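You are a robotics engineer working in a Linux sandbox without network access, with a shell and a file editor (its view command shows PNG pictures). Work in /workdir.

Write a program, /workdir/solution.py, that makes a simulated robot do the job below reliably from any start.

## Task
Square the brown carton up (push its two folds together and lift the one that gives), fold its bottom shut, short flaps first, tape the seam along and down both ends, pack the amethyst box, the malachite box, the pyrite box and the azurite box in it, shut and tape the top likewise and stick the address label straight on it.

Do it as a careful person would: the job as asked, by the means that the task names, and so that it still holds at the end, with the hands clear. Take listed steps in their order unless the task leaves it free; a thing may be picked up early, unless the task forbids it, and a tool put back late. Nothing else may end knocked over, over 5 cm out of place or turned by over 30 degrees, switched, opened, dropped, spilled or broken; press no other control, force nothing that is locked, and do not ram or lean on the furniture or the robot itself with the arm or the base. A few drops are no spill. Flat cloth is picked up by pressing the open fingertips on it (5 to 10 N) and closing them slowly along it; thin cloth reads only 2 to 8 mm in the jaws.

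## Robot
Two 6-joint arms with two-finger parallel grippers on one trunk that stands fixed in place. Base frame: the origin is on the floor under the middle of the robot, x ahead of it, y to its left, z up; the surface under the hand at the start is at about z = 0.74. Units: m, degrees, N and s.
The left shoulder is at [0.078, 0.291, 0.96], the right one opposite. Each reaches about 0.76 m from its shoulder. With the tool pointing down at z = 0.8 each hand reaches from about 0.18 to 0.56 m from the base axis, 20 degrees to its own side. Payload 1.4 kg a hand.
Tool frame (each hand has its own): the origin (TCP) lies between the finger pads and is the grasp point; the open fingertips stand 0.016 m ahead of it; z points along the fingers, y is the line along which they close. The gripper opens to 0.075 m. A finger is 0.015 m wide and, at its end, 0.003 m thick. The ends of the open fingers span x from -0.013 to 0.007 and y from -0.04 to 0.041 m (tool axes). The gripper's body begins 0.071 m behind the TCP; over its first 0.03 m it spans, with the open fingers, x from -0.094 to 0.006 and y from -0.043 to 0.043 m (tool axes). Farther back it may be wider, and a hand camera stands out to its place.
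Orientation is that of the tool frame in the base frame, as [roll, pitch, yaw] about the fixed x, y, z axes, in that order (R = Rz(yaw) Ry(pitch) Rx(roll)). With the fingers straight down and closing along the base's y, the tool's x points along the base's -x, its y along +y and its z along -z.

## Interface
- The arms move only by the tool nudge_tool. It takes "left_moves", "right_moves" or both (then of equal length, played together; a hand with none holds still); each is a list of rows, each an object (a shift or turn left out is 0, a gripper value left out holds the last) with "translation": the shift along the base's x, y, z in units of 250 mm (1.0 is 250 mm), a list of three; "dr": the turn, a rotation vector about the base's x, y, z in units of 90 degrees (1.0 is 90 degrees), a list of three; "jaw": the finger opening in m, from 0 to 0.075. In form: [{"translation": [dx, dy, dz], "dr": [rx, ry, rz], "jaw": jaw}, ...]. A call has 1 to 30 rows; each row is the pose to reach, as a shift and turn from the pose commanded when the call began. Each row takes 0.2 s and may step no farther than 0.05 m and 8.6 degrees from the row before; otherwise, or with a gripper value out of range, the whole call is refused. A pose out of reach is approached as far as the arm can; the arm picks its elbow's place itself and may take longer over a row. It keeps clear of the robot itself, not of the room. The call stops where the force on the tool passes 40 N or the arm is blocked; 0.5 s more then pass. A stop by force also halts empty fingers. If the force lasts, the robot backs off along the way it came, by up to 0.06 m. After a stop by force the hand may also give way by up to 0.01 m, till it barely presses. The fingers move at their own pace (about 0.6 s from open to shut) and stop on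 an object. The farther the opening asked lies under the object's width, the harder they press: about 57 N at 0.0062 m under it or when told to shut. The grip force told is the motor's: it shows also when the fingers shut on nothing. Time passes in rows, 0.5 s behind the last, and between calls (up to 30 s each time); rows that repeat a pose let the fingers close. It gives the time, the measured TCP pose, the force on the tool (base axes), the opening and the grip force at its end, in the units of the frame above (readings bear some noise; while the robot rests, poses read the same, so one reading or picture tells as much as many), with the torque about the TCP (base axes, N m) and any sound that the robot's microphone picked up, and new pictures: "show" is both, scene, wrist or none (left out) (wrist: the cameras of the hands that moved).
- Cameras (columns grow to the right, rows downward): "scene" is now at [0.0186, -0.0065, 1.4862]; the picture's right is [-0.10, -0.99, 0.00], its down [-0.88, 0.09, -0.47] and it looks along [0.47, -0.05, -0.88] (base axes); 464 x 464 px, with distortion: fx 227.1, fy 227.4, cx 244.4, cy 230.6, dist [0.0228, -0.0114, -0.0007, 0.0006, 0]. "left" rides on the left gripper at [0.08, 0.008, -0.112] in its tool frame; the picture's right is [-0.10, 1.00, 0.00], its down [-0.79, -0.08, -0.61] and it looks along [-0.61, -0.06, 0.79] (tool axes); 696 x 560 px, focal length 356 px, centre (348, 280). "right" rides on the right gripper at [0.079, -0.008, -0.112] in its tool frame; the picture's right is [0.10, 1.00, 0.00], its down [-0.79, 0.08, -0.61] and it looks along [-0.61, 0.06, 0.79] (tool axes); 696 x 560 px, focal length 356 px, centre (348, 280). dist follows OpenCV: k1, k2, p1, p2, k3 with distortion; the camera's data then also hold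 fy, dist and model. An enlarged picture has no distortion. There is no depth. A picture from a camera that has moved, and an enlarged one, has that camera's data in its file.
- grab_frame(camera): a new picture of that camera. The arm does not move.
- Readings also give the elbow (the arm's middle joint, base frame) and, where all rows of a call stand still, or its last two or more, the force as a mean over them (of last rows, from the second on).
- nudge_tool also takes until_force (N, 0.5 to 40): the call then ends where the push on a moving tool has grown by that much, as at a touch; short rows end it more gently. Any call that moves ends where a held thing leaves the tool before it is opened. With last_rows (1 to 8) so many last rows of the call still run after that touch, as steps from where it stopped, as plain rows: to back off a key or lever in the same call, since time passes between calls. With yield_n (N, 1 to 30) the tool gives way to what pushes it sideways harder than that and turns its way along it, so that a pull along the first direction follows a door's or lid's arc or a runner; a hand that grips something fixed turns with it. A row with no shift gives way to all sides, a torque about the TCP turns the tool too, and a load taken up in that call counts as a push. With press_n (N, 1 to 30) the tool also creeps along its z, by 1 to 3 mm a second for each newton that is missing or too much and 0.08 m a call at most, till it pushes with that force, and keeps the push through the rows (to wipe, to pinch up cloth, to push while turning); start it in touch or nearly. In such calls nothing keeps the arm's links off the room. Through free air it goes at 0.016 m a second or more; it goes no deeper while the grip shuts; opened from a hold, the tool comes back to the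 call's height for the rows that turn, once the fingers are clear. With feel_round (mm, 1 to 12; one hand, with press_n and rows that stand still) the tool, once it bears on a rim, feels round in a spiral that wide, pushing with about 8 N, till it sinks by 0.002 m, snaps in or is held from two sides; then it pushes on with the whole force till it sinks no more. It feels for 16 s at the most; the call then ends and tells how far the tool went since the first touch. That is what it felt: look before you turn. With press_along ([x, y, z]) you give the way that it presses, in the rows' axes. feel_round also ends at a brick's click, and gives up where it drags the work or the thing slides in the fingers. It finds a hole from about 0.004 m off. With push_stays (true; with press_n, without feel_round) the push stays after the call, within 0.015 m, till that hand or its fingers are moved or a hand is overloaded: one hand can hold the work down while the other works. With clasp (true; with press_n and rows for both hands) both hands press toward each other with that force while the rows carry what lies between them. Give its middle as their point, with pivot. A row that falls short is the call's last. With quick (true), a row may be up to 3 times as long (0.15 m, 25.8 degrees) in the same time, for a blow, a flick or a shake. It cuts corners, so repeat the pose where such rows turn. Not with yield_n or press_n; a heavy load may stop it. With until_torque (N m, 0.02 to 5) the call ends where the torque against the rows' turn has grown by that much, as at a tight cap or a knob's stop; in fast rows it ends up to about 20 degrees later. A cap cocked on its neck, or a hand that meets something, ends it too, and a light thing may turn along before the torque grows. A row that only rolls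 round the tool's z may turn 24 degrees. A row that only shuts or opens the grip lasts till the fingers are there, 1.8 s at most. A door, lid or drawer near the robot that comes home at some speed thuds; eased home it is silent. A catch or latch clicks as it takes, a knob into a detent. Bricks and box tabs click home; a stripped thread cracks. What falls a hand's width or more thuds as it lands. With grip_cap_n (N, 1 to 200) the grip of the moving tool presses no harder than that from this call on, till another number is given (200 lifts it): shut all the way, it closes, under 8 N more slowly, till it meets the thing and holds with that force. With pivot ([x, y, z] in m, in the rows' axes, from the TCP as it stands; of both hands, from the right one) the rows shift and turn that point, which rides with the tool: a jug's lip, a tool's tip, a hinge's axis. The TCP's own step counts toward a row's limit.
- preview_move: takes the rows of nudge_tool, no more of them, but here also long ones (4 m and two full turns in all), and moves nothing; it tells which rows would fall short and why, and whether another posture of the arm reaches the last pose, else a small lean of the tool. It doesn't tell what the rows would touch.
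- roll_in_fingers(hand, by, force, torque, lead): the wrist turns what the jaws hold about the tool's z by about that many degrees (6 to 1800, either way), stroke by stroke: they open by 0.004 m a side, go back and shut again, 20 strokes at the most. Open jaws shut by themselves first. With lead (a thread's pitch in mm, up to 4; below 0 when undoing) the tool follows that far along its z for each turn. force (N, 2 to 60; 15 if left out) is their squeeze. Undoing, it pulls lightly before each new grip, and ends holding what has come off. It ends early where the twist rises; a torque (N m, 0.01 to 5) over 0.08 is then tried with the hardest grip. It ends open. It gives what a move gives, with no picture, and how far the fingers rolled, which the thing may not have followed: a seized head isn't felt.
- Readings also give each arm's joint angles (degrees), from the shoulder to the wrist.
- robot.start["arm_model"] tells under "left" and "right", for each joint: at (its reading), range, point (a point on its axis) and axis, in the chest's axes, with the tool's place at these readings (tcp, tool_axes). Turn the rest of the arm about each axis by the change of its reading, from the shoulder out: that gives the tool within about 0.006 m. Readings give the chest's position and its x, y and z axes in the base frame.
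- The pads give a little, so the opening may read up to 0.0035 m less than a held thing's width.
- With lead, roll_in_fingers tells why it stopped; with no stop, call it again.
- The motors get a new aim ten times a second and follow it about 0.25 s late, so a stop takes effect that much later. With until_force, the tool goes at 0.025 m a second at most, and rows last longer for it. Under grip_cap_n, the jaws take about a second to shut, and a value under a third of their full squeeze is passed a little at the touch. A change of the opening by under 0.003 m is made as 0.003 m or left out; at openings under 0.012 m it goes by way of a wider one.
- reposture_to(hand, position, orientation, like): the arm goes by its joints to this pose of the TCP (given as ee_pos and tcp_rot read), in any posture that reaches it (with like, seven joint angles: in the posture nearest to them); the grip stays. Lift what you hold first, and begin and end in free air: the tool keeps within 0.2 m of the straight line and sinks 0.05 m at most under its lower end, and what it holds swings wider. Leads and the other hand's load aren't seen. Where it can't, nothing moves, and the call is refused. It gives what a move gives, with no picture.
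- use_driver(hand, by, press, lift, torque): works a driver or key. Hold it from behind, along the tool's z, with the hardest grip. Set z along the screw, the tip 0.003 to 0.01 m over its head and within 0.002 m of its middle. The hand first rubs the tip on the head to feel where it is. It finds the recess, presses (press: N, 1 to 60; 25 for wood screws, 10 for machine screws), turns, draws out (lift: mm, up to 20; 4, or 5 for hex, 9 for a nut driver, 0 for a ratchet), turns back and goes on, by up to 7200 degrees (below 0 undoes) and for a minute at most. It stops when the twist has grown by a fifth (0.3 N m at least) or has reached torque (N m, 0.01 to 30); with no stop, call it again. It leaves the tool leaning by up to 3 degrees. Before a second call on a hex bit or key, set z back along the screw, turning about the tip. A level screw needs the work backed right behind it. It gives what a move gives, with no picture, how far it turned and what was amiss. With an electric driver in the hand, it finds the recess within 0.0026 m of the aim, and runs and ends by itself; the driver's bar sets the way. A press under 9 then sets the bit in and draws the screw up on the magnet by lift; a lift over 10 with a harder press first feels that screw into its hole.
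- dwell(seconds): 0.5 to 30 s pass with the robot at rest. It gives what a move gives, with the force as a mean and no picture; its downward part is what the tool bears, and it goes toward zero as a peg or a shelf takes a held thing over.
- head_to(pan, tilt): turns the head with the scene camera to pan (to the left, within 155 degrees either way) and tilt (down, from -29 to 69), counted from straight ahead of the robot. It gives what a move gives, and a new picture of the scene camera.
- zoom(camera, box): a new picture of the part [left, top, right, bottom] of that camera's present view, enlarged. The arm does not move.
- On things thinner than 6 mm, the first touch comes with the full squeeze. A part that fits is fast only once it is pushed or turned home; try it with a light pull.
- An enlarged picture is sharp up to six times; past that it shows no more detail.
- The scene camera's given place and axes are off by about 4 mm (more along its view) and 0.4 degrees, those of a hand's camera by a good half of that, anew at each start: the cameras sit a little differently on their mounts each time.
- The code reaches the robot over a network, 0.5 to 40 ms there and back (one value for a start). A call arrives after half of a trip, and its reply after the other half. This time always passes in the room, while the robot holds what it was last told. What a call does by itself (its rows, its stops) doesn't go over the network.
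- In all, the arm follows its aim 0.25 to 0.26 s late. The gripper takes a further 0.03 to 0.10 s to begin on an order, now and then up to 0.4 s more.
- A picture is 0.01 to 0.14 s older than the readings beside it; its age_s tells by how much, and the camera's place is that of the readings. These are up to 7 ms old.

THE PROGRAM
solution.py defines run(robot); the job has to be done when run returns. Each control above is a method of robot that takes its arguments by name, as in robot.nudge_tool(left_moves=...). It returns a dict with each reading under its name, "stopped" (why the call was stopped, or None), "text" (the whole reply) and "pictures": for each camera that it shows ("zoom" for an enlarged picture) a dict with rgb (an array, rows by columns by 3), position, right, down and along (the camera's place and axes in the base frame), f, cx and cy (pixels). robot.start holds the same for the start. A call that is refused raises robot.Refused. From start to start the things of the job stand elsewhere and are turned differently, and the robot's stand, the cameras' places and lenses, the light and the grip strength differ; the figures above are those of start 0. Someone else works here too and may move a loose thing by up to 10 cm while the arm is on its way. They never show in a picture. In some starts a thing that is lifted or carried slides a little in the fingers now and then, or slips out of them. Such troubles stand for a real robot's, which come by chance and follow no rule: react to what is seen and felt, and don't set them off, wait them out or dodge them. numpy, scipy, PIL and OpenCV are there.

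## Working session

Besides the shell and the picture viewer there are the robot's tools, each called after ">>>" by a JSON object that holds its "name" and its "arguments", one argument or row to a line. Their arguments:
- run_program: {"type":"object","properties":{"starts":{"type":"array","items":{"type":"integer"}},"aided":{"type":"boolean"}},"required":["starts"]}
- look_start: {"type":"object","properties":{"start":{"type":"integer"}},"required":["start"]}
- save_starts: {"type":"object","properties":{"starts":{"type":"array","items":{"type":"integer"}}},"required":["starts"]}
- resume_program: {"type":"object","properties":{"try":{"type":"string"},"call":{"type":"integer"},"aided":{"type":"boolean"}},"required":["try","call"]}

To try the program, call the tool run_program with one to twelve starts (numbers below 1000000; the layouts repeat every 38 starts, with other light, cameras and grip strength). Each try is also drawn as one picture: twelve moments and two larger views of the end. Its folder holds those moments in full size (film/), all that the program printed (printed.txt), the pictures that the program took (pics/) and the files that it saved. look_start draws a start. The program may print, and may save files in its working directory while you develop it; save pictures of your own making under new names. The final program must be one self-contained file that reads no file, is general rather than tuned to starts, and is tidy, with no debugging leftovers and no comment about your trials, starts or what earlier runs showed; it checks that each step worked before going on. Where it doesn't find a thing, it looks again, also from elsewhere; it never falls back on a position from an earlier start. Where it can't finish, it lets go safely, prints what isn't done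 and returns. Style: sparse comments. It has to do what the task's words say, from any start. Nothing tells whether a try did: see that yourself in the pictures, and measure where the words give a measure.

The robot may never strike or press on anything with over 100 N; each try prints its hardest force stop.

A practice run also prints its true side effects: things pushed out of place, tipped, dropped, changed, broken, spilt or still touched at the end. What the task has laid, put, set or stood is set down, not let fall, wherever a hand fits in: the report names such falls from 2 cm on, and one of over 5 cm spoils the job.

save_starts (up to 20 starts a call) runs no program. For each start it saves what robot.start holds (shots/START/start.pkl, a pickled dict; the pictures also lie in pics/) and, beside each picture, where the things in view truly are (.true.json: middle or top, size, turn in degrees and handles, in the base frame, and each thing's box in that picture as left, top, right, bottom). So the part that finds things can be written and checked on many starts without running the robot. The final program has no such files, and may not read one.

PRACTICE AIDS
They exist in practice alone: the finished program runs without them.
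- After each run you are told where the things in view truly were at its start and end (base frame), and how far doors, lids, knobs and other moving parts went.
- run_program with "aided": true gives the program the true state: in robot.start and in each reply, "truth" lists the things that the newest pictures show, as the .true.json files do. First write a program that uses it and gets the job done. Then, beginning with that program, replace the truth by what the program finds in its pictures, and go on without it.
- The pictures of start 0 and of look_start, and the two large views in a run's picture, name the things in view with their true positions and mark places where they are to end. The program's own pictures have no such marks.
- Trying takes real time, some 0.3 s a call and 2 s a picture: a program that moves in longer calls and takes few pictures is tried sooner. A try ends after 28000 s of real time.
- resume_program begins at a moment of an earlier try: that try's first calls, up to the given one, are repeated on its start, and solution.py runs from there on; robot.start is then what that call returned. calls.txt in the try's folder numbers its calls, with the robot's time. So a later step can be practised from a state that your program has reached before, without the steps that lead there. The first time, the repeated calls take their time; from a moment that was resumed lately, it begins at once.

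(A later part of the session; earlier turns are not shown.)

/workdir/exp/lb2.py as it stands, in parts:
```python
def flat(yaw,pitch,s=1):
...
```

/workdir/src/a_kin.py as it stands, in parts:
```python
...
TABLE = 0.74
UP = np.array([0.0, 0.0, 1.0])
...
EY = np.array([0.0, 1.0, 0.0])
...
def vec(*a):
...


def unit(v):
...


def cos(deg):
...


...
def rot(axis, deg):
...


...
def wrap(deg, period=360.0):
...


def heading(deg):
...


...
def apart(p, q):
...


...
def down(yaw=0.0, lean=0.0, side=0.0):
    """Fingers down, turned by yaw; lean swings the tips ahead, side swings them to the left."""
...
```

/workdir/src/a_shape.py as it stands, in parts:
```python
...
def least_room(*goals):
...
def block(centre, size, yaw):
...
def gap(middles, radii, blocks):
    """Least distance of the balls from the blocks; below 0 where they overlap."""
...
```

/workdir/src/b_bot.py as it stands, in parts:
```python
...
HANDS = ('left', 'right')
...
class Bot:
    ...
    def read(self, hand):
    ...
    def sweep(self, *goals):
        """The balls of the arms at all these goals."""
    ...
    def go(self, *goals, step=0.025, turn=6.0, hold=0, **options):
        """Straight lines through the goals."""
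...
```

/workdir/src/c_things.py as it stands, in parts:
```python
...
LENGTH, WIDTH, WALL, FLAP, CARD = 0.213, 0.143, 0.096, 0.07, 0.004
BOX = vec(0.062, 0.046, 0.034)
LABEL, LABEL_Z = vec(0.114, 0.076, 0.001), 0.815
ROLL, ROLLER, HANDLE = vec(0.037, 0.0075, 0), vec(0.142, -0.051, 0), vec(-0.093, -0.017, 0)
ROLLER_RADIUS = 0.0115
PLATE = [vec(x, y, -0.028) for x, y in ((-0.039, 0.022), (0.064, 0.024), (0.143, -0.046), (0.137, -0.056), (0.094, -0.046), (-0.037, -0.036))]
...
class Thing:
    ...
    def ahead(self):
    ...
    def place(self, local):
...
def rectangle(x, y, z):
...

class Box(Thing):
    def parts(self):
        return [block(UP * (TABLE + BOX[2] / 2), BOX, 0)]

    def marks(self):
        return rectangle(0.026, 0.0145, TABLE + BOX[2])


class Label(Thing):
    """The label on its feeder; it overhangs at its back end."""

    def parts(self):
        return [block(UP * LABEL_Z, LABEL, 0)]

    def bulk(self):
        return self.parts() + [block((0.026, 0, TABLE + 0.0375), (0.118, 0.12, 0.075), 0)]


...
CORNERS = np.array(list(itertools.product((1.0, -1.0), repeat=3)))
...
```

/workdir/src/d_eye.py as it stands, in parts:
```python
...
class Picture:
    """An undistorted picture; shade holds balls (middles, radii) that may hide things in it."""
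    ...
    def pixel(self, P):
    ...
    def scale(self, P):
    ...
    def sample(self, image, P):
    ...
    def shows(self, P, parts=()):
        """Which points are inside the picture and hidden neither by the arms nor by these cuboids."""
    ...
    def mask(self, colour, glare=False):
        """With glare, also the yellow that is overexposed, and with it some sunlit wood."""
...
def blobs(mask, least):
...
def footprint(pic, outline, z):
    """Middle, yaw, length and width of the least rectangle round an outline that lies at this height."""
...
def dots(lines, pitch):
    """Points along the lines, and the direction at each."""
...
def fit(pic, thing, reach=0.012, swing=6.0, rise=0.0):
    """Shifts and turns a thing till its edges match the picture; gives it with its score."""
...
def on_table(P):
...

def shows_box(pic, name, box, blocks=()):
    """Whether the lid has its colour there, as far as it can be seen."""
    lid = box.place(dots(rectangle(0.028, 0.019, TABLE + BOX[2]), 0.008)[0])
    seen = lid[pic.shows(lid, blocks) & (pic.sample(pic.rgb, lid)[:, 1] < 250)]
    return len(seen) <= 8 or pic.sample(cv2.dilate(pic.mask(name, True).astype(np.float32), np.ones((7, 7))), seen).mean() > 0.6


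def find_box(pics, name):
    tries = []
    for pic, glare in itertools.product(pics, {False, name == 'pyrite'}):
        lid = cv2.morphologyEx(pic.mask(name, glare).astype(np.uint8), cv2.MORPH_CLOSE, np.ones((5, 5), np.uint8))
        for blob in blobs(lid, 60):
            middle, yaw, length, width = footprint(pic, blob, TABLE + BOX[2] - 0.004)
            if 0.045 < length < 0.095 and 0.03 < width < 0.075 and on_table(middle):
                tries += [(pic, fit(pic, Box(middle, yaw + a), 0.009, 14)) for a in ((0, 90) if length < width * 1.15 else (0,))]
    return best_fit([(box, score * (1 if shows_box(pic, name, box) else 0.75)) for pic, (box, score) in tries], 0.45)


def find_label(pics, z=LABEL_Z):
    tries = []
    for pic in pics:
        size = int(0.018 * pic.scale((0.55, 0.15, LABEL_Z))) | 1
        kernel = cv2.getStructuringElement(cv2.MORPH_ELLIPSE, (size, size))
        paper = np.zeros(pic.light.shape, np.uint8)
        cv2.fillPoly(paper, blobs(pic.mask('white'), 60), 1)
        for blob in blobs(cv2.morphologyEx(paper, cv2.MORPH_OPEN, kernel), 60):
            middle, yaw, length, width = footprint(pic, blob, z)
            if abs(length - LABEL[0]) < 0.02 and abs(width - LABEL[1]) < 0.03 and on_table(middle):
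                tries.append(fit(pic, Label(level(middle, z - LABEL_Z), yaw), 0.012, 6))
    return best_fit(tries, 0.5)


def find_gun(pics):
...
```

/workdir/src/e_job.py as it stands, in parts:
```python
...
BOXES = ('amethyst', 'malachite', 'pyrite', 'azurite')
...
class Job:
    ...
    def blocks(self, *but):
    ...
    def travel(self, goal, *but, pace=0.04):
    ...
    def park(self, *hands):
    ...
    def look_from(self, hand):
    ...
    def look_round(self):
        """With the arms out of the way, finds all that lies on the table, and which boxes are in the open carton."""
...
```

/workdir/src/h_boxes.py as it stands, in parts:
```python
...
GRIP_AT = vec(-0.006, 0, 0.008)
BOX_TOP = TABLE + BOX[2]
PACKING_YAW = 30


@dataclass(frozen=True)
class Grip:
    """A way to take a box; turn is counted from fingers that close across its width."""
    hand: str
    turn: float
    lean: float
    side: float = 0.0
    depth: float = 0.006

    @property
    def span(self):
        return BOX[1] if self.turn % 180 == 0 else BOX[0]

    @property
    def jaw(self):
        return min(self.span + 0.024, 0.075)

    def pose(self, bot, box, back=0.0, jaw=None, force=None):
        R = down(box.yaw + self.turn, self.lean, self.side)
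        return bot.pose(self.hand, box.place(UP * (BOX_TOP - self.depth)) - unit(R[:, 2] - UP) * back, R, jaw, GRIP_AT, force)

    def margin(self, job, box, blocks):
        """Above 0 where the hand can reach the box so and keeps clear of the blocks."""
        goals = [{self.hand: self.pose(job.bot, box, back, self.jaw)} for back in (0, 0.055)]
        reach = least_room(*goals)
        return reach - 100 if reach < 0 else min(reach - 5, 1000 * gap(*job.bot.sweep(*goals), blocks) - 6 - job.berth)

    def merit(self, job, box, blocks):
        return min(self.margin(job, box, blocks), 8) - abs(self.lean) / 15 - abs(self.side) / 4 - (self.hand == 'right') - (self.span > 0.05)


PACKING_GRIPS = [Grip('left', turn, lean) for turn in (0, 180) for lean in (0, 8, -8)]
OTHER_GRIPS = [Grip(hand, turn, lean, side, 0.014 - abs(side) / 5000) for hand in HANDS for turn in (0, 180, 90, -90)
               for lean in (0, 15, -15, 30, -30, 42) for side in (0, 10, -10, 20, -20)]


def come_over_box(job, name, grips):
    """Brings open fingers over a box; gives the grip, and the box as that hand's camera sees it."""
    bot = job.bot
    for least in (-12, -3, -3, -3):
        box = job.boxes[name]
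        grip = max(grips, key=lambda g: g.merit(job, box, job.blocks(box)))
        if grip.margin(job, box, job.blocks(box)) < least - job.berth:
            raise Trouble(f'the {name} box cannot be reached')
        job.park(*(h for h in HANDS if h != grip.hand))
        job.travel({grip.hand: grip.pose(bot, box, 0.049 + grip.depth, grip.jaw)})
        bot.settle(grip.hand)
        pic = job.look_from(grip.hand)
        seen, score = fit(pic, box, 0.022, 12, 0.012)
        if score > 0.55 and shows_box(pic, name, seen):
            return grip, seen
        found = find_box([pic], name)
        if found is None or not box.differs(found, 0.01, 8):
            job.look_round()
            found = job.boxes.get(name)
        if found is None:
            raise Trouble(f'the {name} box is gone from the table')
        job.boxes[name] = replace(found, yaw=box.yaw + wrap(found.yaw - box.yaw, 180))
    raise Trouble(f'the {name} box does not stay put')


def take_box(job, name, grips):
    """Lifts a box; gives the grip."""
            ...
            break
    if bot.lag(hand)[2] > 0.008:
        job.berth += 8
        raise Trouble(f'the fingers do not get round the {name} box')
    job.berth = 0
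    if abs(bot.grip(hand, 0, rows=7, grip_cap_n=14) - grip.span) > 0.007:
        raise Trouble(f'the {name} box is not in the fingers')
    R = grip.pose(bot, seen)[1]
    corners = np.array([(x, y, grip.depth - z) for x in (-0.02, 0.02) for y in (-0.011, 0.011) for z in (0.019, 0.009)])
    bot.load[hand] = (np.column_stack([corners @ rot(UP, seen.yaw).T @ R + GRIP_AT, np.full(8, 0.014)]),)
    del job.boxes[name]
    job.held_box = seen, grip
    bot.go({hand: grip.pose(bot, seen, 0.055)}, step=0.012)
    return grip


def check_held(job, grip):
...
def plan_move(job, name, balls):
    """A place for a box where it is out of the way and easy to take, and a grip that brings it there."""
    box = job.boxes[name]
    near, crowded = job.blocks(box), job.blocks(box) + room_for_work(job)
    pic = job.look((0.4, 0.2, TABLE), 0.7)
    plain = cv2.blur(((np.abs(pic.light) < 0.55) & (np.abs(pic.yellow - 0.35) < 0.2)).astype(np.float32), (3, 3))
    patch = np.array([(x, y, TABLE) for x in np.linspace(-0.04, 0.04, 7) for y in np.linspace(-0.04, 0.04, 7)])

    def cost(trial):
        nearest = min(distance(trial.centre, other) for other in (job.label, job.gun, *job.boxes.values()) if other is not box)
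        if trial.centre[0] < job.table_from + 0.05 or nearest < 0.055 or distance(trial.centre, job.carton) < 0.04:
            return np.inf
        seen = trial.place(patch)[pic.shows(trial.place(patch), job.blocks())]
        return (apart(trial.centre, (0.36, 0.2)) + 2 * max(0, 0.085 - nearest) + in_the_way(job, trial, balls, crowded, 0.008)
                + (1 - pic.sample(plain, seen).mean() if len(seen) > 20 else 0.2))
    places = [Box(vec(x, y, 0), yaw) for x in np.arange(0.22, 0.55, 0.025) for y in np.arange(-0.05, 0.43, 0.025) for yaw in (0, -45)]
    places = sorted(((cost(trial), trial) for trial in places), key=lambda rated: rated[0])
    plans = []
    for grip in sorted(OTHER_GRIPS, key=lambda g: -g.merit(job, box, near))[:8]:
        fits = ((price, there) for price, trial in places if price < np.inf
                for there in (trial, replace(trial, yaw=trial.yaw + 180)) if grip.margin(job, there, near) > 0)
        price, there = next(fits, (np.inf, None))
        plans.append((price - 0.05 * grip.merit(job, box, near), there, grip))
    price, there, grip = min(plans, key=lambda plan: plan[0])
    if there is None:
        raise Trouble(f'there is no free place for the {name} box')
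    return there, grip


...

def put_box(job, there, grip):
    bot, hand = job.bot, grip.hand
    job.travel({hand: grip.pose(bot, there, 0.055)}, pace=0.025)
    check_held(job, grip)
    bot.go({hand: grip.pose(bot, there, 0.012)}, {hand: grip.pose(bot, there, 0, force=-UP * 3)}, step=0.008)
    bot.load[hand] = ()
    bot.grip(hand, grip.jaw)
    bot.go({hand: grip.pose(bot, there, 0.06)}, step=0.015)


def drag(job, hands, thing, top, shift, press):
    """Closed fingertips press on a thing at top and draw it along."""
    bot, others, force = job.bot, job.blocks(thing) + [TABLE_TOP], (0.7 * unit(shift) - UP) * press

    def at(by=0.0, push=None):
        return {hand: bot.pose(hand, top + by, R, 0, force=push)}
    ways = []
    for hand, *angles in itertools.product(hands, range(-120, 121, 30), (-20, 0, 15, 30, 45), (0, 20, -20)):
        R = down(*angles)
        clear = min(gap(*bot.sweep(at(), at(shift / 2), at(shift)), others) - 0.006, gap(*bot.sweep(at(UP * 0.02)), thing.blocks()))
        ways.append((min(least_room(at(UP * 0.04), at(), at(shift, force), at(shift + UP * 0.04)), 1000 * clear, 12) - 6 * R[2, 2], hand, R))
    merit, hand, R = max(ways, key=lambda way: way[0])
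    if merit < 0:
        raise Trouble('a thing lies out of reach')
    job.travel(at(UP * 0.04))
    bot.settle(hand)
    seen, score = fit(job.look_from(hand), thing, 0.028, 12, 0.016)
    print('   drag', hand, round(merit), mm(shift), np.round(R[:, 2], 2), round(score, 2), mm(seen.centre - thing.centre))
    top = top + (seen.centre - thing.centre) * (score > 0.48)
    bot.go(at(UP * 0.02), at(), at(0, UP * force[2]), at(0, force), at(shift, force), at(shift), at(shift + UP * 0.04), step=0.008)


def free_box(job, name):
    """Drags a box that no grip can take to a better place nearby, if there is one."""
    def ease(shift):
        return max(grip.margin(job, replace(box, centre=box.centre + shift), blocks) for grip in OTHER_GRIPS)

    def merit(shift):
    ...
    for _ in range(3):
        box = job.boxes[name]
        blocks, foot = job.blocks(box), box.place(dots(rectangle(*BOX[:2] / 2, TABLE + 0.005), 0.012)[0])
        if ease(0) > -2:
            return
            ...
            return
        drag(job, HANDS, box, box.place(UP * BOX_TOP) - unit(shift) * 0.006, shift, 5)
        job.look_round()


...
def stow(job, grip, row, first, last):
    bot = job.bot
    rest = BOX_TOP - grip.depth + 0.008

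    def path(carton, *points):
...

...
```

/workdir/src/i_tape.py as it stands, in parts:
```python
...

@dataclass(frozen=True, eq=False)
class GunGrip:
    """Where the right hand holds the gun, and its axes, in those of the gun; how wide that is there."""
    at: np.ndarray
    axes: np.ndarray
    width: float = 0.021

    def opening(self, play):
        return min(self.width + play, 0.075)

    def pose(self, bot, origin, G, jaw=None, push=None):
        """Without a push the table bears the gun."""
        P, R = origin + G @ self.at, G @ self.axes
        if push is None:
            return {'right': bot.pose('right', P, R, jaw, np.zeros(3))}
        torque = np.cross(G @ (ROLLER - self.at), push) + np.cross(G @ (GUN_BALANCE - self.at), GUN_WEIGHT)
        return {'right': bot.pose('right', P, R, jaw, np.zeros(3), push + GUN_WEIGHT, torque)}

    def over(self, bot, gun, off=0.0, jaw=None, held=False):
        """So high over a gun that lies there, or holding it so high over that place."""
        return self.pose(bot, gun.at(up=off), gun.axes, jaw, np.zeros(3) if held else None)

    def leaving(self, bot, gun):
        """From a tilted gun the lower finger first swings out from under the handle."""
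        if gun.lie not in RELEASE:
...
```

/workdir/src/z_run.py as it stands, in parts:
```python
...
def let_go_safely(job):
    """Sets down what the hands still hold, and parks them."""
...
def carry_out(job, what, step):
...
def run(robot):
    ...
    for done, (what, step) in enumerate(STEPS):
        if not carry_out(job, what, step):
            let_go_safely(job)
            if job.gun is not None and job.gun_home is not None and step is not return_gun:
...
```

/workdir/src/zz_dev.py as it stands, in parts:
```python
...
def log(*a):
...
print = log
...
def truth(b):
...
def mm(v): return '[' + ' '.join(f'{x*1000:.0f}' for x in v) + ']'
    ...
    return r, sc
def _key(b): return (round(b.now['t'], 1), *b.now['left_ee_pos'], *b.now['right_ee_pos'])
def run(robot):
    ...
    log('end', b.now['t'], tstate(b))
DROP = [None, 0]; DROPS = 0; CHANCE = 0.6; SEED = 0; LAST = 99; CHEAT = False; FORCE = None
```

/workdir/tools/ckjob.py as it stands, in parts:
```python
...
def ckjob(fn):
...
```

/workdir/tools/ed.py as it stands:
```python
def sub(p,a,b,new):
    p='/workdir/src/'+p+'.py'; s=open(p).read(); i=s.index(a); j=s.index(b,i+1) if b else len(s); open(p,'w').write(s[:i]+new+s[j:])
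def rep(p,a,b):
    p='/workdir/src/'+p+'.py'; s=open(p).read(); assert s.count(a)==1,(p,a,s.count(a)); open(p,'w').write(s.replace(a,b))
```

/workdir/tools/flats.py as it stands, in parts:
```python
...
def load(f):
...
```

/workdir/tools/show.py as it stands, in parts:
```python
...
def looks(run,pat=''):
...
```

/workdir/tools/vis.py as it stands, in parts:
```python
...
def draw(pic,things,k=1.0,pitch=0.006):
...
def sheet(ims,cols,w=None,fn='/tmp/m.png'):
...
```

View /tmp/m.png

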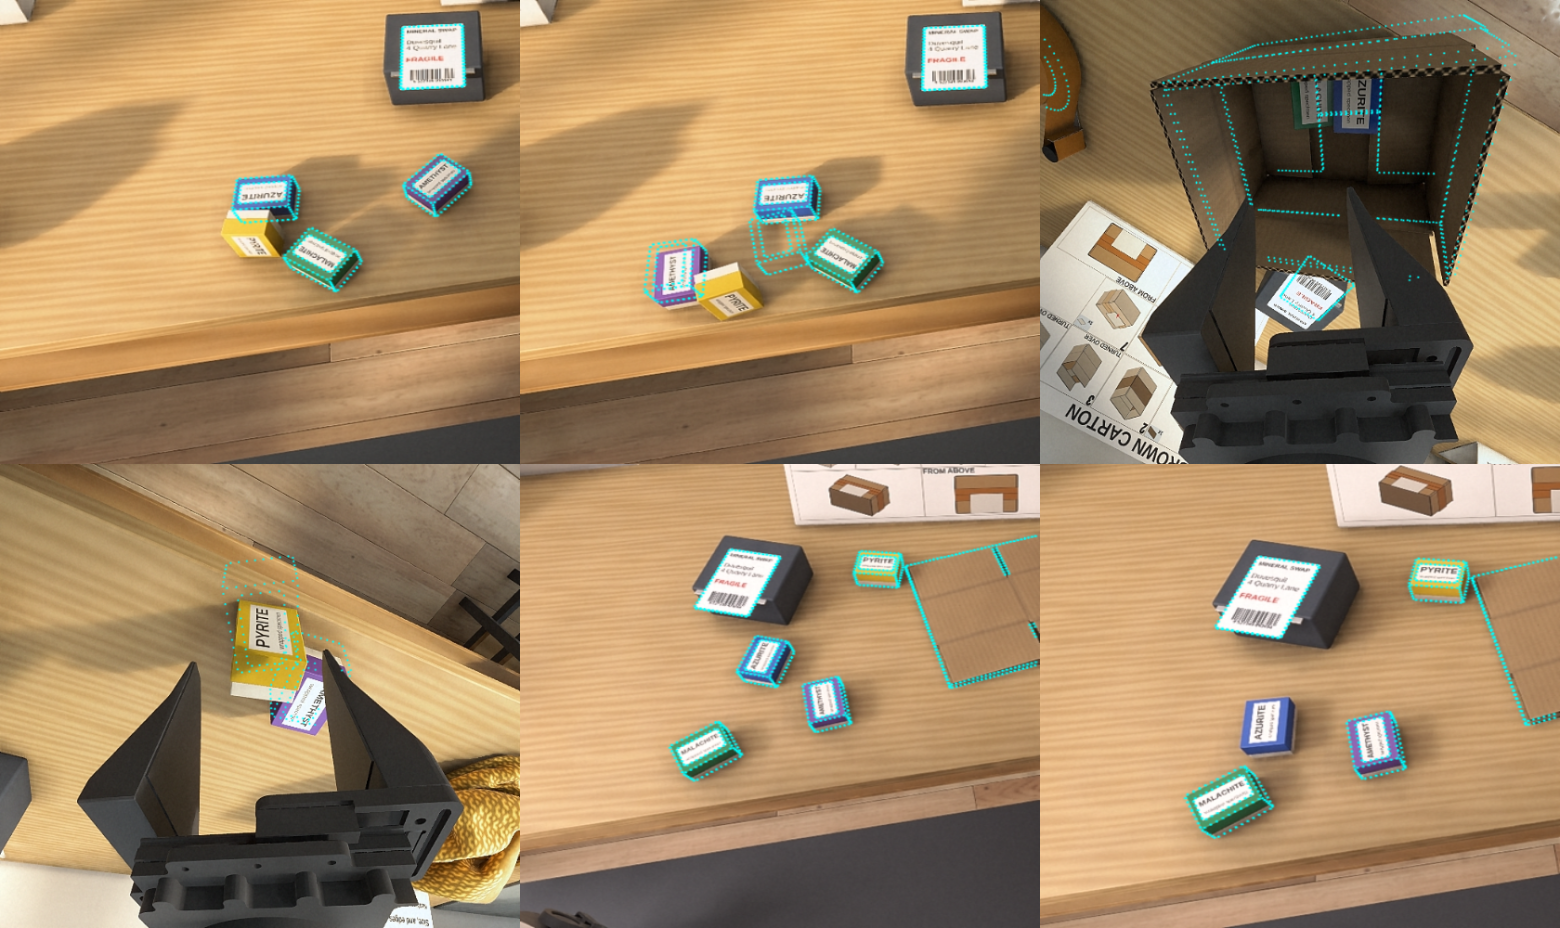

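```bash
cd /workdir && rm -rf old/src10 && cp -r src old/src10 && cat > /tmp/e.py <<'E'
exec(open('/workdir/tools/ed.py').read())
rep('c_things',"BOX = vec(0.062, 0.046, 0.034)\n","""BOX = vec(0.062, 0.046, 0.034)
# How a box can lie: the turn from flat. When it is tipped its base faces ahead.
BOX_LIES = {'flat': np.eye(3), 'on end': rot(EY, -90), 'on side': rot(EY, -90) @ rot(UP, 90)}
""")
sub('c_things',"class Box(Thing):","class Label(",'''@dataclass(frozen=True, eq=False)
class Box(Thing):
    lie: str = 'flat'

    @property
    def size(self):
        return np.abs(BOX_LIES[self.lie] @ BOX)

    @property
    def top(self):
        return self.place(UP * (TABLE + self.size[2]))

    def ring(self, x, y, z):
        """A rectangle that is level where the box lies flat, counted from its middle."""
        return np.array(rectangle(x, y, z)) @ BOX_LIES[self.lie].T + UP * (TABLE + self.size[2] / 2)

    def parts(self):
        return [block(UP * (TABLE + self.size[2] / 2), self.size, 0)]

    def marks(self):
        return [*self.ring(0.026, 0.0145, 0.017), *([] if self.lie == 'flat' else self.ring(0.031, 0.023, -0.005))]


''')
sub('d_eye',"def shows_box(","def find_label(",'''def shows_box(pic, name, box, blocks=()):
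    """Whether the lid has its colour there, and the base of a tipped box has not, as far as they can be seen."""
    def share(ring, grow):
        points = box.place(dots(box.ring(*ring), 0.008)[0])
        seen = points[pic.shows(points, [*blocks, *box.blocks()]) & (pic.sample(pic.rgb, points)[:, 1] < 250)]
        return pic.sample(cv2.dilate(pic.mask(name, True).astype(np.float32), np.ones((grow, grow))), seen) if len(seen) else []
    lid = share((0.028, 0.019, 0.017) if box.lie == 'flat' else (0.031, 0.023, 0.008), 7)
    base = [] if box.lie == 'flat' else share((0.031, 0.023, -0.012), 1)
    return (len(lid) <= 8 * (box.lie == 'flat') or np.mean(lid) > 0.6) and (len(base) == 0 or np.mean(base) < 0.3)


def find_box(pics, name):
    def rated(pic, guess, reach, swing):
        box, score = fit(pic, guess, reach, swing)
        return box, score * (1 if shows_box(pic, name, box) else 0.75 if box.lie == 'flat' else 0)
    spots, tries = [], []
    for pic, glare in itertools.product(pics, {False, name == 'pyrite'}):
        lid = cv2.morphologyEx(pic.mask(name, glare).astype(np.uint8), cv2.MORPH_CLOSE, np.ones((5, 5), np.uint8))
        for blob in blobs(lid, 60):
            middle, yaw, length, width = footprint(pic, blob, TABLE + BOX[2] - 0.004)
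            if 0.04 < length < 0.11 and 0.017 < width < 0.075 and on_table(middle):
                spots.append((pic, middle))
                if 0.045 < length < 0.095 and width > 0.03:
                    tries += [rated(pic, Box(middle, yaw + a), 0.009, 14) for a in ((0, 90) if length < width * 1.15 else (0,))]
    if best_fit(tries, 0.65) is None:
        for (pic, middle), lie, yaw in itertools.product(spots, ('on end', 'on side'), range(0, 360, 30)):
            box, score = rated(pic, Box(middle + heading(yaw) * 0.004, yaw, lie), 0.015, 15)
            tries.append((box, score - 0.1))
    return best_fit(tries, 0.45)


''')
E
python3 /tmp/e.py; cat > /tmp/a.py <<'E'
exec(open('/workdir/tools/ckjob.py').read())
import time
ls=looks('127_start338'); ims=[]
_bf=best_fit
def best_fit(tries,least):
    if least<0.6: print('    ',[(t.lie,round(s,2),round(t.yaw)) for t,s in sorted(tries,key=lambda t:-t[1])[:5]])
    return _bf(tries,least)
for d in ls:
    if d['f'] in ('00102.6_021','00104.4_024','00106.2_028','00130.1_034','00183.7_050') or ('come_over' in d['who'] and float(d['f'].split('_')[0])>800 and len(ims)<6):
        t=time.time(); b=find_box([d['pic']],'pyrite'); print(d['f'],b,round(time.time()-t,1))
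        if b:
            im=draw(d['pic'],[b]); u,v=d['pic'].pixel(b.top).astype(int); sc=im.shape[0]/d['pic'].rgb.shape[0]; u,v=int(u*sc),int(v*sc); h=int(d['pic'].scale(b.top)*0.08*sc)
            ims.append(cv2.resize(im[max(0,v-h):v+h,max(0,u-h):u+h],(400,400)))
sheet(ims,3,400)
E
python3 /tmp/a.py
```

```text
     [('on end', np.float64(0.69), 351), ('on end', np.float64(0.69), 351), ('on end', np.float64(0.69), -8), ('on end', np.float64(0.69), -8), ('on end', np.float64(0.46), 8)]
00102.6_021 Box(centre=array([0.4418, 0.2152, 0.    ]), yaw=np.float64(351.0667031973018), lie='on end') 7.6
     [('on end', np.float64(0.69), 351), ('on end', np.float64(0.69), 351), ('on end', np.float64(0.69), -8), ('on end', np.float64(0.69), -8), ('on end', np.float64(0.5), 8)]
00104.4_024 Box(centre=array([0.4453, 0.2148, 0.    ]), yaw=np.float64(351.40188350745336), lie='on end') 15.5
     [('on end', np.float64(0.7), 351), ('on end', np.float64(0.7), 351), ('on end', np.float64(0.7), -9), ('on end', np.float64(0.7), -9), ('on end', np.float64(0.46), 8)]
00106.2_028 Box(centre=array([0.4379, 0.216 , 0.    ]), yaw=np.float64(350.7687651438338), lie='on end') 7.8
     []
00130.1_034 None 0.0
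     [('on end', np.float64(0.7), 13), ('on end', np.float64(0.7), 13), ('on end', np.float64(0.7), 13), ('on end', np.float64(0.7), 13), ('flat', np.float64(0.51), 25)]
00183.7_050 Box(centre=array([0.3749, 0.2623, 0.    ]), yaw=np.float64(13.034789839226228), lie='on end') 8.4
     [('on end', np.float64(0.47), 99), ('on end', np.float64(0.47), 99), ('flat', np.float64(0.46), 10), ('flat', np.float64(0.46), 10), ('on side', np.float64(0.44), 101)]
00818.5_114 Box(centre=array([0.3836, 0.2616, 0.    ]), yaw=np.float64(99.33539234199822), lie='on end') 7.1
     [('on end', np.float64(0.71), 11), ('on end', np.float64(0.71), 11), ('on end', np.float64(0.71), 10), ('on end', np.float64(0.71), 10), ('flat', np.float64(0.47), 7)]
00835.0_124 Box(centre=array([0.3808, 0.2683, 0.    ]), yaw=np.float64(10.527144555870326), lie='on end') 7.5
```

View /tmp/m.png

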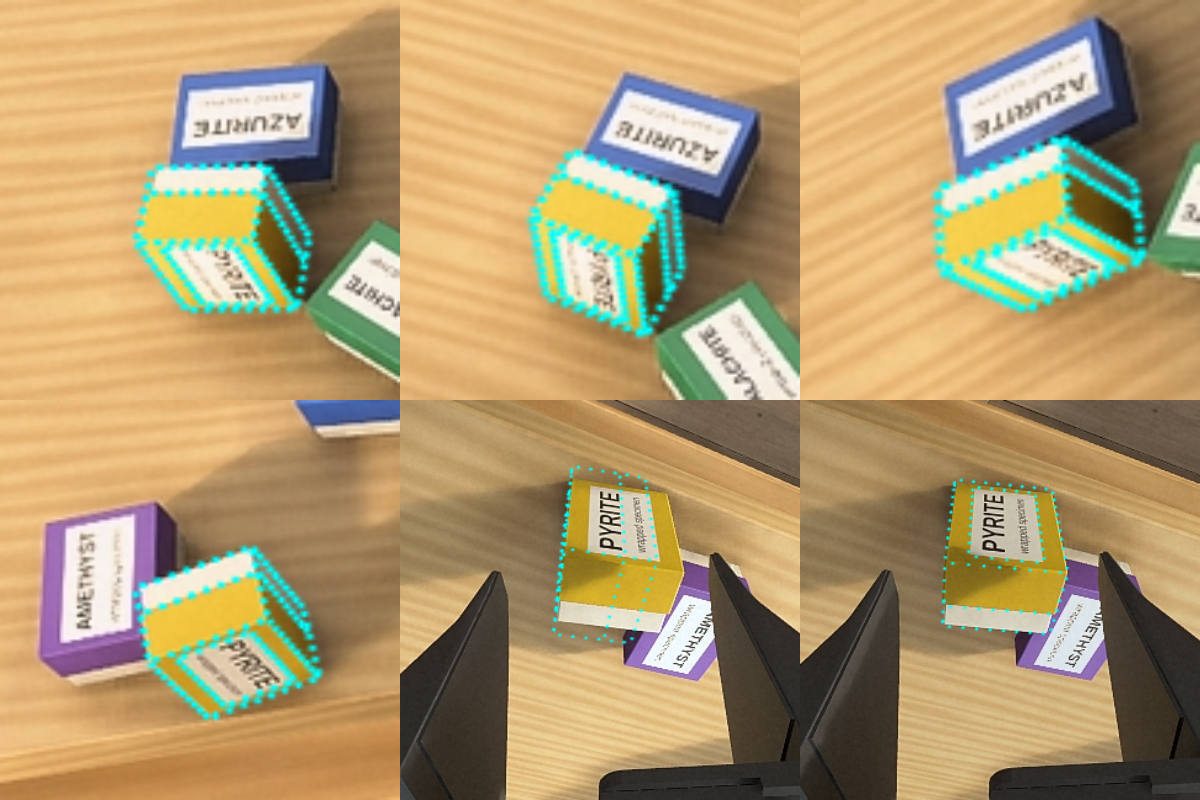

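```bash
cd /workdir && cat > /tmp/e.py <<'E'
exec(open('/workdir/tools/ed.py').read())
rep('d_eye',"                spots.append((pic, middle))\n","""                if all(pic is not other or apart(middle, P) > 0.01 for other, P in spots):
                    spots.append((pic, middle))
""")
rep('d_eye',"score - 0.1))","score - 0.2))")
sub('h_boxes','@dataclass(frozen=True)\nclass Grip','def come_over_box','''@dataclass(frozen=True)
class Grip:
    """A way to take a box that lies so; turn is counted from fingers that close across the way it faces."""
    hand: str
    turn: float
    lean: float
    side: float = 0.0
    depth: float = 0.006
    lie: str = 'flat'

    @property
    def span(self):
        return abs(BOX_LIES[self.lie] @ BOX)[1 if self.turn % 180 == 0 else 0]

    @property
    def jaw(self):
        return min(self.span + 0.024, 0.075)

    @property
    def laid(self):
        """The grip as the box is set down: a tipped one is first turned so far that it sinks on its base."""
        if self.lie == 'flat':
            return self
        return Grip(self.hand, self.turn + 90 * (self.lie == 'on side'), self.lean - 60 * cos(self.turn), 0, 0.004 if self.lie == 'on side' else -0.004)

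    def pose(self, bot, box, back=0.0, jaw=None, force=None):
        R = down(box.yaw + self.turn, self.lean, self.side)
        return bot.pose(self.hand, box.top - UP * self.depth - unit(R[:, 2] - UP) * back, R, jaw, GRIP_AT, force)

    def margin(self, job, box, blocks):
        """Above 0 where the hand can reach the box so and keeps clear of the blocks."""
        if box.lie != self.lie:
            return -1000
        goals = [{self.hand: self.pose(job.bot, box, back, self.jaw)} for back in (0, 0.055)]
        reach = least_room(*goals)
        return reach - 100 if reach < 0 else min(reach - 5, 1000 * gap(*job.bot.sweep(*goals), blocks) - 6 - job.berth)

    def merit(self, job, box, blocks):
        return min(self.margin(job, box, blocks), 8) - abs(self.lean) / 15 - abs(self.side) / 4 - (self.hand == 'right') - (self.span > 0.05)


PACKING_GRIPS = [Grip('left', turn, lean) for turn in (0, 180) for lean in (0, 8, -8)]
OTHER_GRIPS = [Grip(hand, turn, lean, side, 0.014 - abs(side) / 5000) for hand in HANDS for turn in (0, 180, 90, -90)
               for lean in (0, 15, -15, 30, -30, 42) for side in (0, 10, -10, 20, -20)]
OTHER_GRIPS += [Grip(hand, turn, lean, 0, 0.016, lie) for hand in HANDS for lie in ('on end', 'on side')
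                for turn, lean in ((0, 20), (0, 30), (0, 42), (180, -12), (180, -22), (180, -35))]


''')
rep('h_boxes',"job.boxes[name] = replace(found, yaw=box.yaw + wrap(found.yaw - box.yaw, 180))","job.boxes[name] = replace(found, yaw=box.yaw + wrap(found.yaw - box.yaw, 180 if found.lie == 'flat' else 360))")
rep('h_boxes',"""    corners = np.array([(x, y, grip.depth - z) for x in (-0.02, 0.02) for y in (-0.011, 0.011) for z in (0.019, 0.009)])
""","""    corners = CORNERS * (seen.size / 2 - 0.012) + UP * (grip.depth + 0.003 - seen.size[2] / 2)
""")
rep('h_boxes',"    job.held_box = seen, grip\n","    job.held_box = replace(seen, lie='flat'), grip\n")
rep('h_boxes',"""    for grip in sorted(OTHER_GRIPS, key=lambda g: -g.merit(job, box, near))[:8]:
""","""    for grip in sorted(OTHER_GRIPS, key=lambda g: -g.merit(job, box, near))[:8]:
""")
rep('h_boxes',"if grip.margin(job, there, near) > 0)","if grip.laid.margin(job, there, near) > 0)")
sub('h_boxes',"def put_box(","def drag(","""def put_box(job, there, grip):
    bot, hand, grip = job.bot, grip.hand, grip.laid
    job.travel({hand: grip.pose(bot, there, 0.055)}, pace=0.025)
    check_held(job, grip)
    bot.go({hand: grip.pose(bot, there, 0.012)}, {hand: grip.pose(bot, there, 0, force=-UP * 3)}, step=0.008)
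    bot.load[hand] = ()
    bot.go({hand: (*bot.read(hand), None)}, step=0.008)
    bot.grip(hand, grip.jaw)
    bot.go({hand: grip.pose(bot, there, 0.06)}, step=0.015)


""")
rep('h_boxes',"box.place(dots(rectangle(*BOX[:2] / 2, TABLE + 0.005), 0.012)[0])","box.place(dots(rectangle(*box.size[:2] / 2, TABLE + 0.005), 0.012)[0])")
rep('h_boxes',"box.place(UP * BOX_TOP) - unit(shift)","box.top - unit(shift)")
rep('h_boxes',"BOX_TOP = TABLE + BOX[2]\n","")
rep('h_boxes',"rest = BOX_TOP - grip.depth + 0.008","rest = TABLE + BOX[2] - grip.depth + 0.008")
E
python3 /tmp/e.py; grep -n "BOX_TOP" src/*.py; grep -n "def lies_inside" -A14 src/d_eye.py; cat tools/flats.py
```

```text
330:def lies_inside(pic, carton, name):
331-    """Whether the box's colour shows over the floor of the open carton."""
332-    grid = np.stack(np.meshgrid(np.arange(-0.068, 0.069, 0.003), np.arange(-0.1, 0.101, 0.003), TABLE + 0.042), axis=-1)
333-    floor = replace(carton, centre=level(carton.centre)).place(grid.reshape(-1, 3))
334-    colour = cv2.morphologyEx(pic.mask(name).astype(np.float32), cv2.MORPH_OPEN, np.ones((3, 3), np.uint8))
335-    return pic.sample(colour, floor[pic.shows(floor)]).sum() > 12
336-
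337-
338-def held_label_twist(pic, P, yaw):
339-    """How far the label that is held at P is turned from this yaw, if its edge in the fingers shows."""
340-    paper = cv2.morphologyEx(pic.mask('white').astype(np.uint8), cv2.MORPH_OPEN, np.ones((3, 3), np.uint8))
341-    for blob in sorted(blobs(paper, 100), key=cv2.contourArea, reverse=True):
342-        x, y, _ = ((pic.point(blob, P[2] - SAG) - P) @ rot(UP, yaw)).T
343-        a, b = np.argmax(y - 2 * x), np.argmax(-y - 2 * x)
344-        print('   blob', mm((x.mean(), y.mean(), np.ptp(x), np.ptp(y))), mm((x[a], y[a], x[b], y[b])))
import sys; OLD=len(sys.argv)>1
exec(open('/workdir/tools/ckjob.py').read())
import json,glob,os,re,time
if OLD:
    s=open('/workdir/old/src9/d_eye.py').read(); exec(s[s.index('def find_flat'):s.index('def shows_box')])
def load(f):
    j=json.load(open(f[:-4]+'.json')); j['rgb']=np.ascontiguousarray(cv2.imread(f)[:,:,::-1]); return j
seen={}; res={}
for d in sorted(glob.glob('/workdir/runs/*_start*'),key=lambda d:-int(os.path.basename(d).split('_')[0])):
    s=int(d.split('start')[1]); fs=[d+f'/pics/00{i}_zoom.png' for i in (4,5,6)]
    if s in seen or not all(map(os.path.exists,fs)) or int(os.path.basename(d).split('_')[0])<80 or 'head_to' not in open(d+'/calls.txt').read()[:60]: continue
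    seen[s]=d; pics=[Picture(load(f)) for f in fs]; t=time.time(); c=find_flat(pics)
    res[s]=c and (tuple((c.centre[:2]*1000).round()),round(c.yaw),c.turned,round(time.time()-t,1))
pickle.dump(res,open(f'/tmp/flats{OLD}.pkl','wb')); print(len(res))
```

```bash
cd /workdir && cat > /tmp/e.py <<'E'
exec(open('/workdir/tools/ed.py').read())
rep('h_boxes',"job.held_box = replace(seen, lie='flat'), grip","job.held_box = seen, grip")
rep('h_boxes',"bot, hand, grip = job.bot, grip.hand, grip.laid\n","bot, hand, grip = job.bot, grip.hand, grip.laid if there.lie == 'flat' else grip\n")
rep('zz_dev',"def _key(b):",'''def tip_boxes(job):
    for k in range(TIPS):
        job.park(); lie = ('on end', 'on side')[(k + int(RNG.integers(2))) % 2]; plans = []
        for name, box in job.boxes.items():
            if box.lie != 'flat': continue
            for turn, (a, b) in itertools.product((0, 180) if lie == 'on end' else (90, -90), ((-35, 45), (45, -35))):
                g = Grip('left', turn, a, 0, 0.014); bl = job.blocks(box)
                if g.margin(job, box, bl) > 3:
                    for _ in range(60):
                        there = Box(vec(RNG.uniform(job.table_from + 0.06, 0.55), RNG.uniform(0.05, 0.38), 0), RNG.uniform(-180, 180))
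                        g2 = Grip('left', turn, b, 0, 0.002 if lie == 'on end' else 0.009)
                        if g2.margin(job, there, bl) > 3 and gap(there.top[None] - UP * 0.025, 0.045, bl) > 0: plans.append((name, g, there, g2)); break
        if not plans: log('  no tip plan'); continue
        name, g, there, g2 = plans[int(RNG.integers(len(plans)))]
        try: take_box(job, name, [g]); put_box(job, there, g2)
        except Trouble as t: log('  tip trouble', t); let_go_safely(job)
        job.look_round(); t = truth(job.bot).get(name + ' box'); b = job.boxes[name]
        log('  TIPPED', name, lie, t and (mm(t['centre']), t['yaw'], t['tilt']), 'seen', mm(b.centre), round(b.yaw), b.lie)
_put = put_box
def put_box(job, there, grip):
    _put(job, there, grip)
    if grip.lie != 'flat':
        job.look_from(grip.hand); log('  RIGHTED', grip, mm(there.centre), round(there.yaw), [(n[:3], mm(t['centre']), t['yaw'], t['tilt']) for n, t in truth(job.bot).items() if n.endswith(' box') and apart(t['centre'], there.centre) < 0.05])
_twist = check_label_is_off
def check_label_is_off(job):
    if job.label_state == 'held': job.look_from('left')
    _twist(job)
def _key(b):''')
rep('zz_dev',"        try:\n            if not carry_out(","        try:\n            if i == 2: tip_boxes(job)\n            if i == 2 and ONLY_BOXES: log(carry_out(job, '  TROUBLE', clear_boxes)); return\n            if not carry_out(")
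rep('zz_dev',"DROP = [None, 0];","TIPS = 0; ONLY_BOXES = False; DROP = [None, 0];")
E
python3 /tmp/e.py; cat > tools/boxreg.py <<'E'
import sys; OLD=len(sys.argv)>1
exec(open('/workdir/tools/ckjob.py').read())
import json,glob,os,re,time
if OLD:
    s=open('/workdir/old/src10/d_eye.py').read(); exec(s[s.index('def shows_box'):s.index('def find_label')])
def load(f):
    j=json.load(open(f[:-4]+'.json')); j['rgb']=np.ascontiguousarray(cv2.imread(f)[:,:,::-1]); return j
seen={}; res={}
for d in sorted(glob.glob('/workdir/runs/*_start*'),key=lambda d:-int(os.path.basename(d).split('_')[0])):
    s=int(d.split('start')[1]); fs=[d+f'/pics/00{i}_zoom.png' for i in (4,5,6)]
    if s in seen or not all(map(os.path.exists,fs)) or int(os.path.basename(d).split('_')[0])<80 or 'head_to' not in open(d+'/calls.txt').read()[:60]: continue
    seen[s]=d; pics=[Picture(load(f)) for f in fs]
    for n in BOXES:
        t=time.time(); c=find_box(pics,n); T=L[s%38][n+' box']
        if c is None or c.lie!='flat' or apart(c.centre,T['centre'])>0.02 or abs(wrap(c.yaw-T['yaw'],180))>6 or time.time()-t>3: print(s,n,c,T['centre'],T['yaw'],round(time.time()-t,1))
print(len(seen))
E
timeout 570 python3 tools/boxreg.py
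```

```text
310 amethyst Box(centre=array([0.1914, 0.05  , 0.    ]), yaw=np.float64(190.2292065024023), lie='on side') [0.19, 0.047, 0.757] -79.0 5.8
234 amethyst Box(centre=array([0.1962, 0.0449, 0.    ]), yaw=np.float64(91.35504180818323), lie='flat') [0.19, 0.047, 0.757] -79.0 5.8
6 amethyst Box(centre=array([0.1898, 0.0369, 0.    ]), yaw=np.float64(192.27268581865232), lie='on side') [0.19, 0.047, 0.757] -79.0 5.4
121
```

```bash
cd /workdir && ls && cat tools/boxreg.py && grep -n "BOX_LIES" -r src
```

```text
exp
old
pics
runs
shots
solution.py
src
start0
tools
import sys; OLD=len(sys.argv)>1
exec(open('/workdir/tools/ckjob.py').read())
import json,glob,os,re,time
if OLD:
    s=open('/workdir/old/src10/d_eye.py').read(); exec(s[s.index('def shows_box'):s.index('def find_label')])
def load(f):
    j=json.load(open(f[:-4]+'.json')); j['rgb']=np.ascontiguousarray(cv2.imread(f)[:,:,::-1]); return j
seen={}; res={}
for d in sorted(glob.glob('/workdir/runs/*_start*'),key=lambda d:-int(os.path.basename(d).split('_')[0])):
    s=int(d.split('start')[1]); fs=[d+f'/pics/00{i}_zoom.png' for i in (4,5,6)]
    if s in seen or not all(map(os.path.exists,fs)) or int(os.path.basename(d).split('_')[0])<80 or 'head_to' not in open(d+'/calls.txt').read()[:60]: continue
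    seen[s]=d; pics=[Picture(load(f)) for f in fs]
    for n in BOXES:
        t=time.time(); c=find_box(pics,n); T=L[s%38][n+' box']
        if c is None or c.lie!='flat' or apart(c.centre,T['centre'])>0.02 or abs(wrap(c.yaw-T['yaw'],180))>6 or time.time()-t>3: print(s,n,c,T['centre'],T['yaw'],round(time.time()-t,1))
print(len(seen))
src/h_boxes.py:21:        return abs(BOX_LIES[self.lie] @ BOX)[1 if self.turn % 180 == 0 else 0]
src/c_things.py:8:BOX_LIES = {'flat': np.eye(3), 'on end': rot(EY, -90), 'on side': rot(EY, -90) @ rot(UP, 90)}
src/c_things.py:71:        return np.abs(BOX_LIES[self.lie] @ BOX)
src/c_things.py:79:        return np.array(rectangle(x, y, z)) @ BOX_LIES[self.lie].T + UP * (TABLE + self.size[2] / 2)
```

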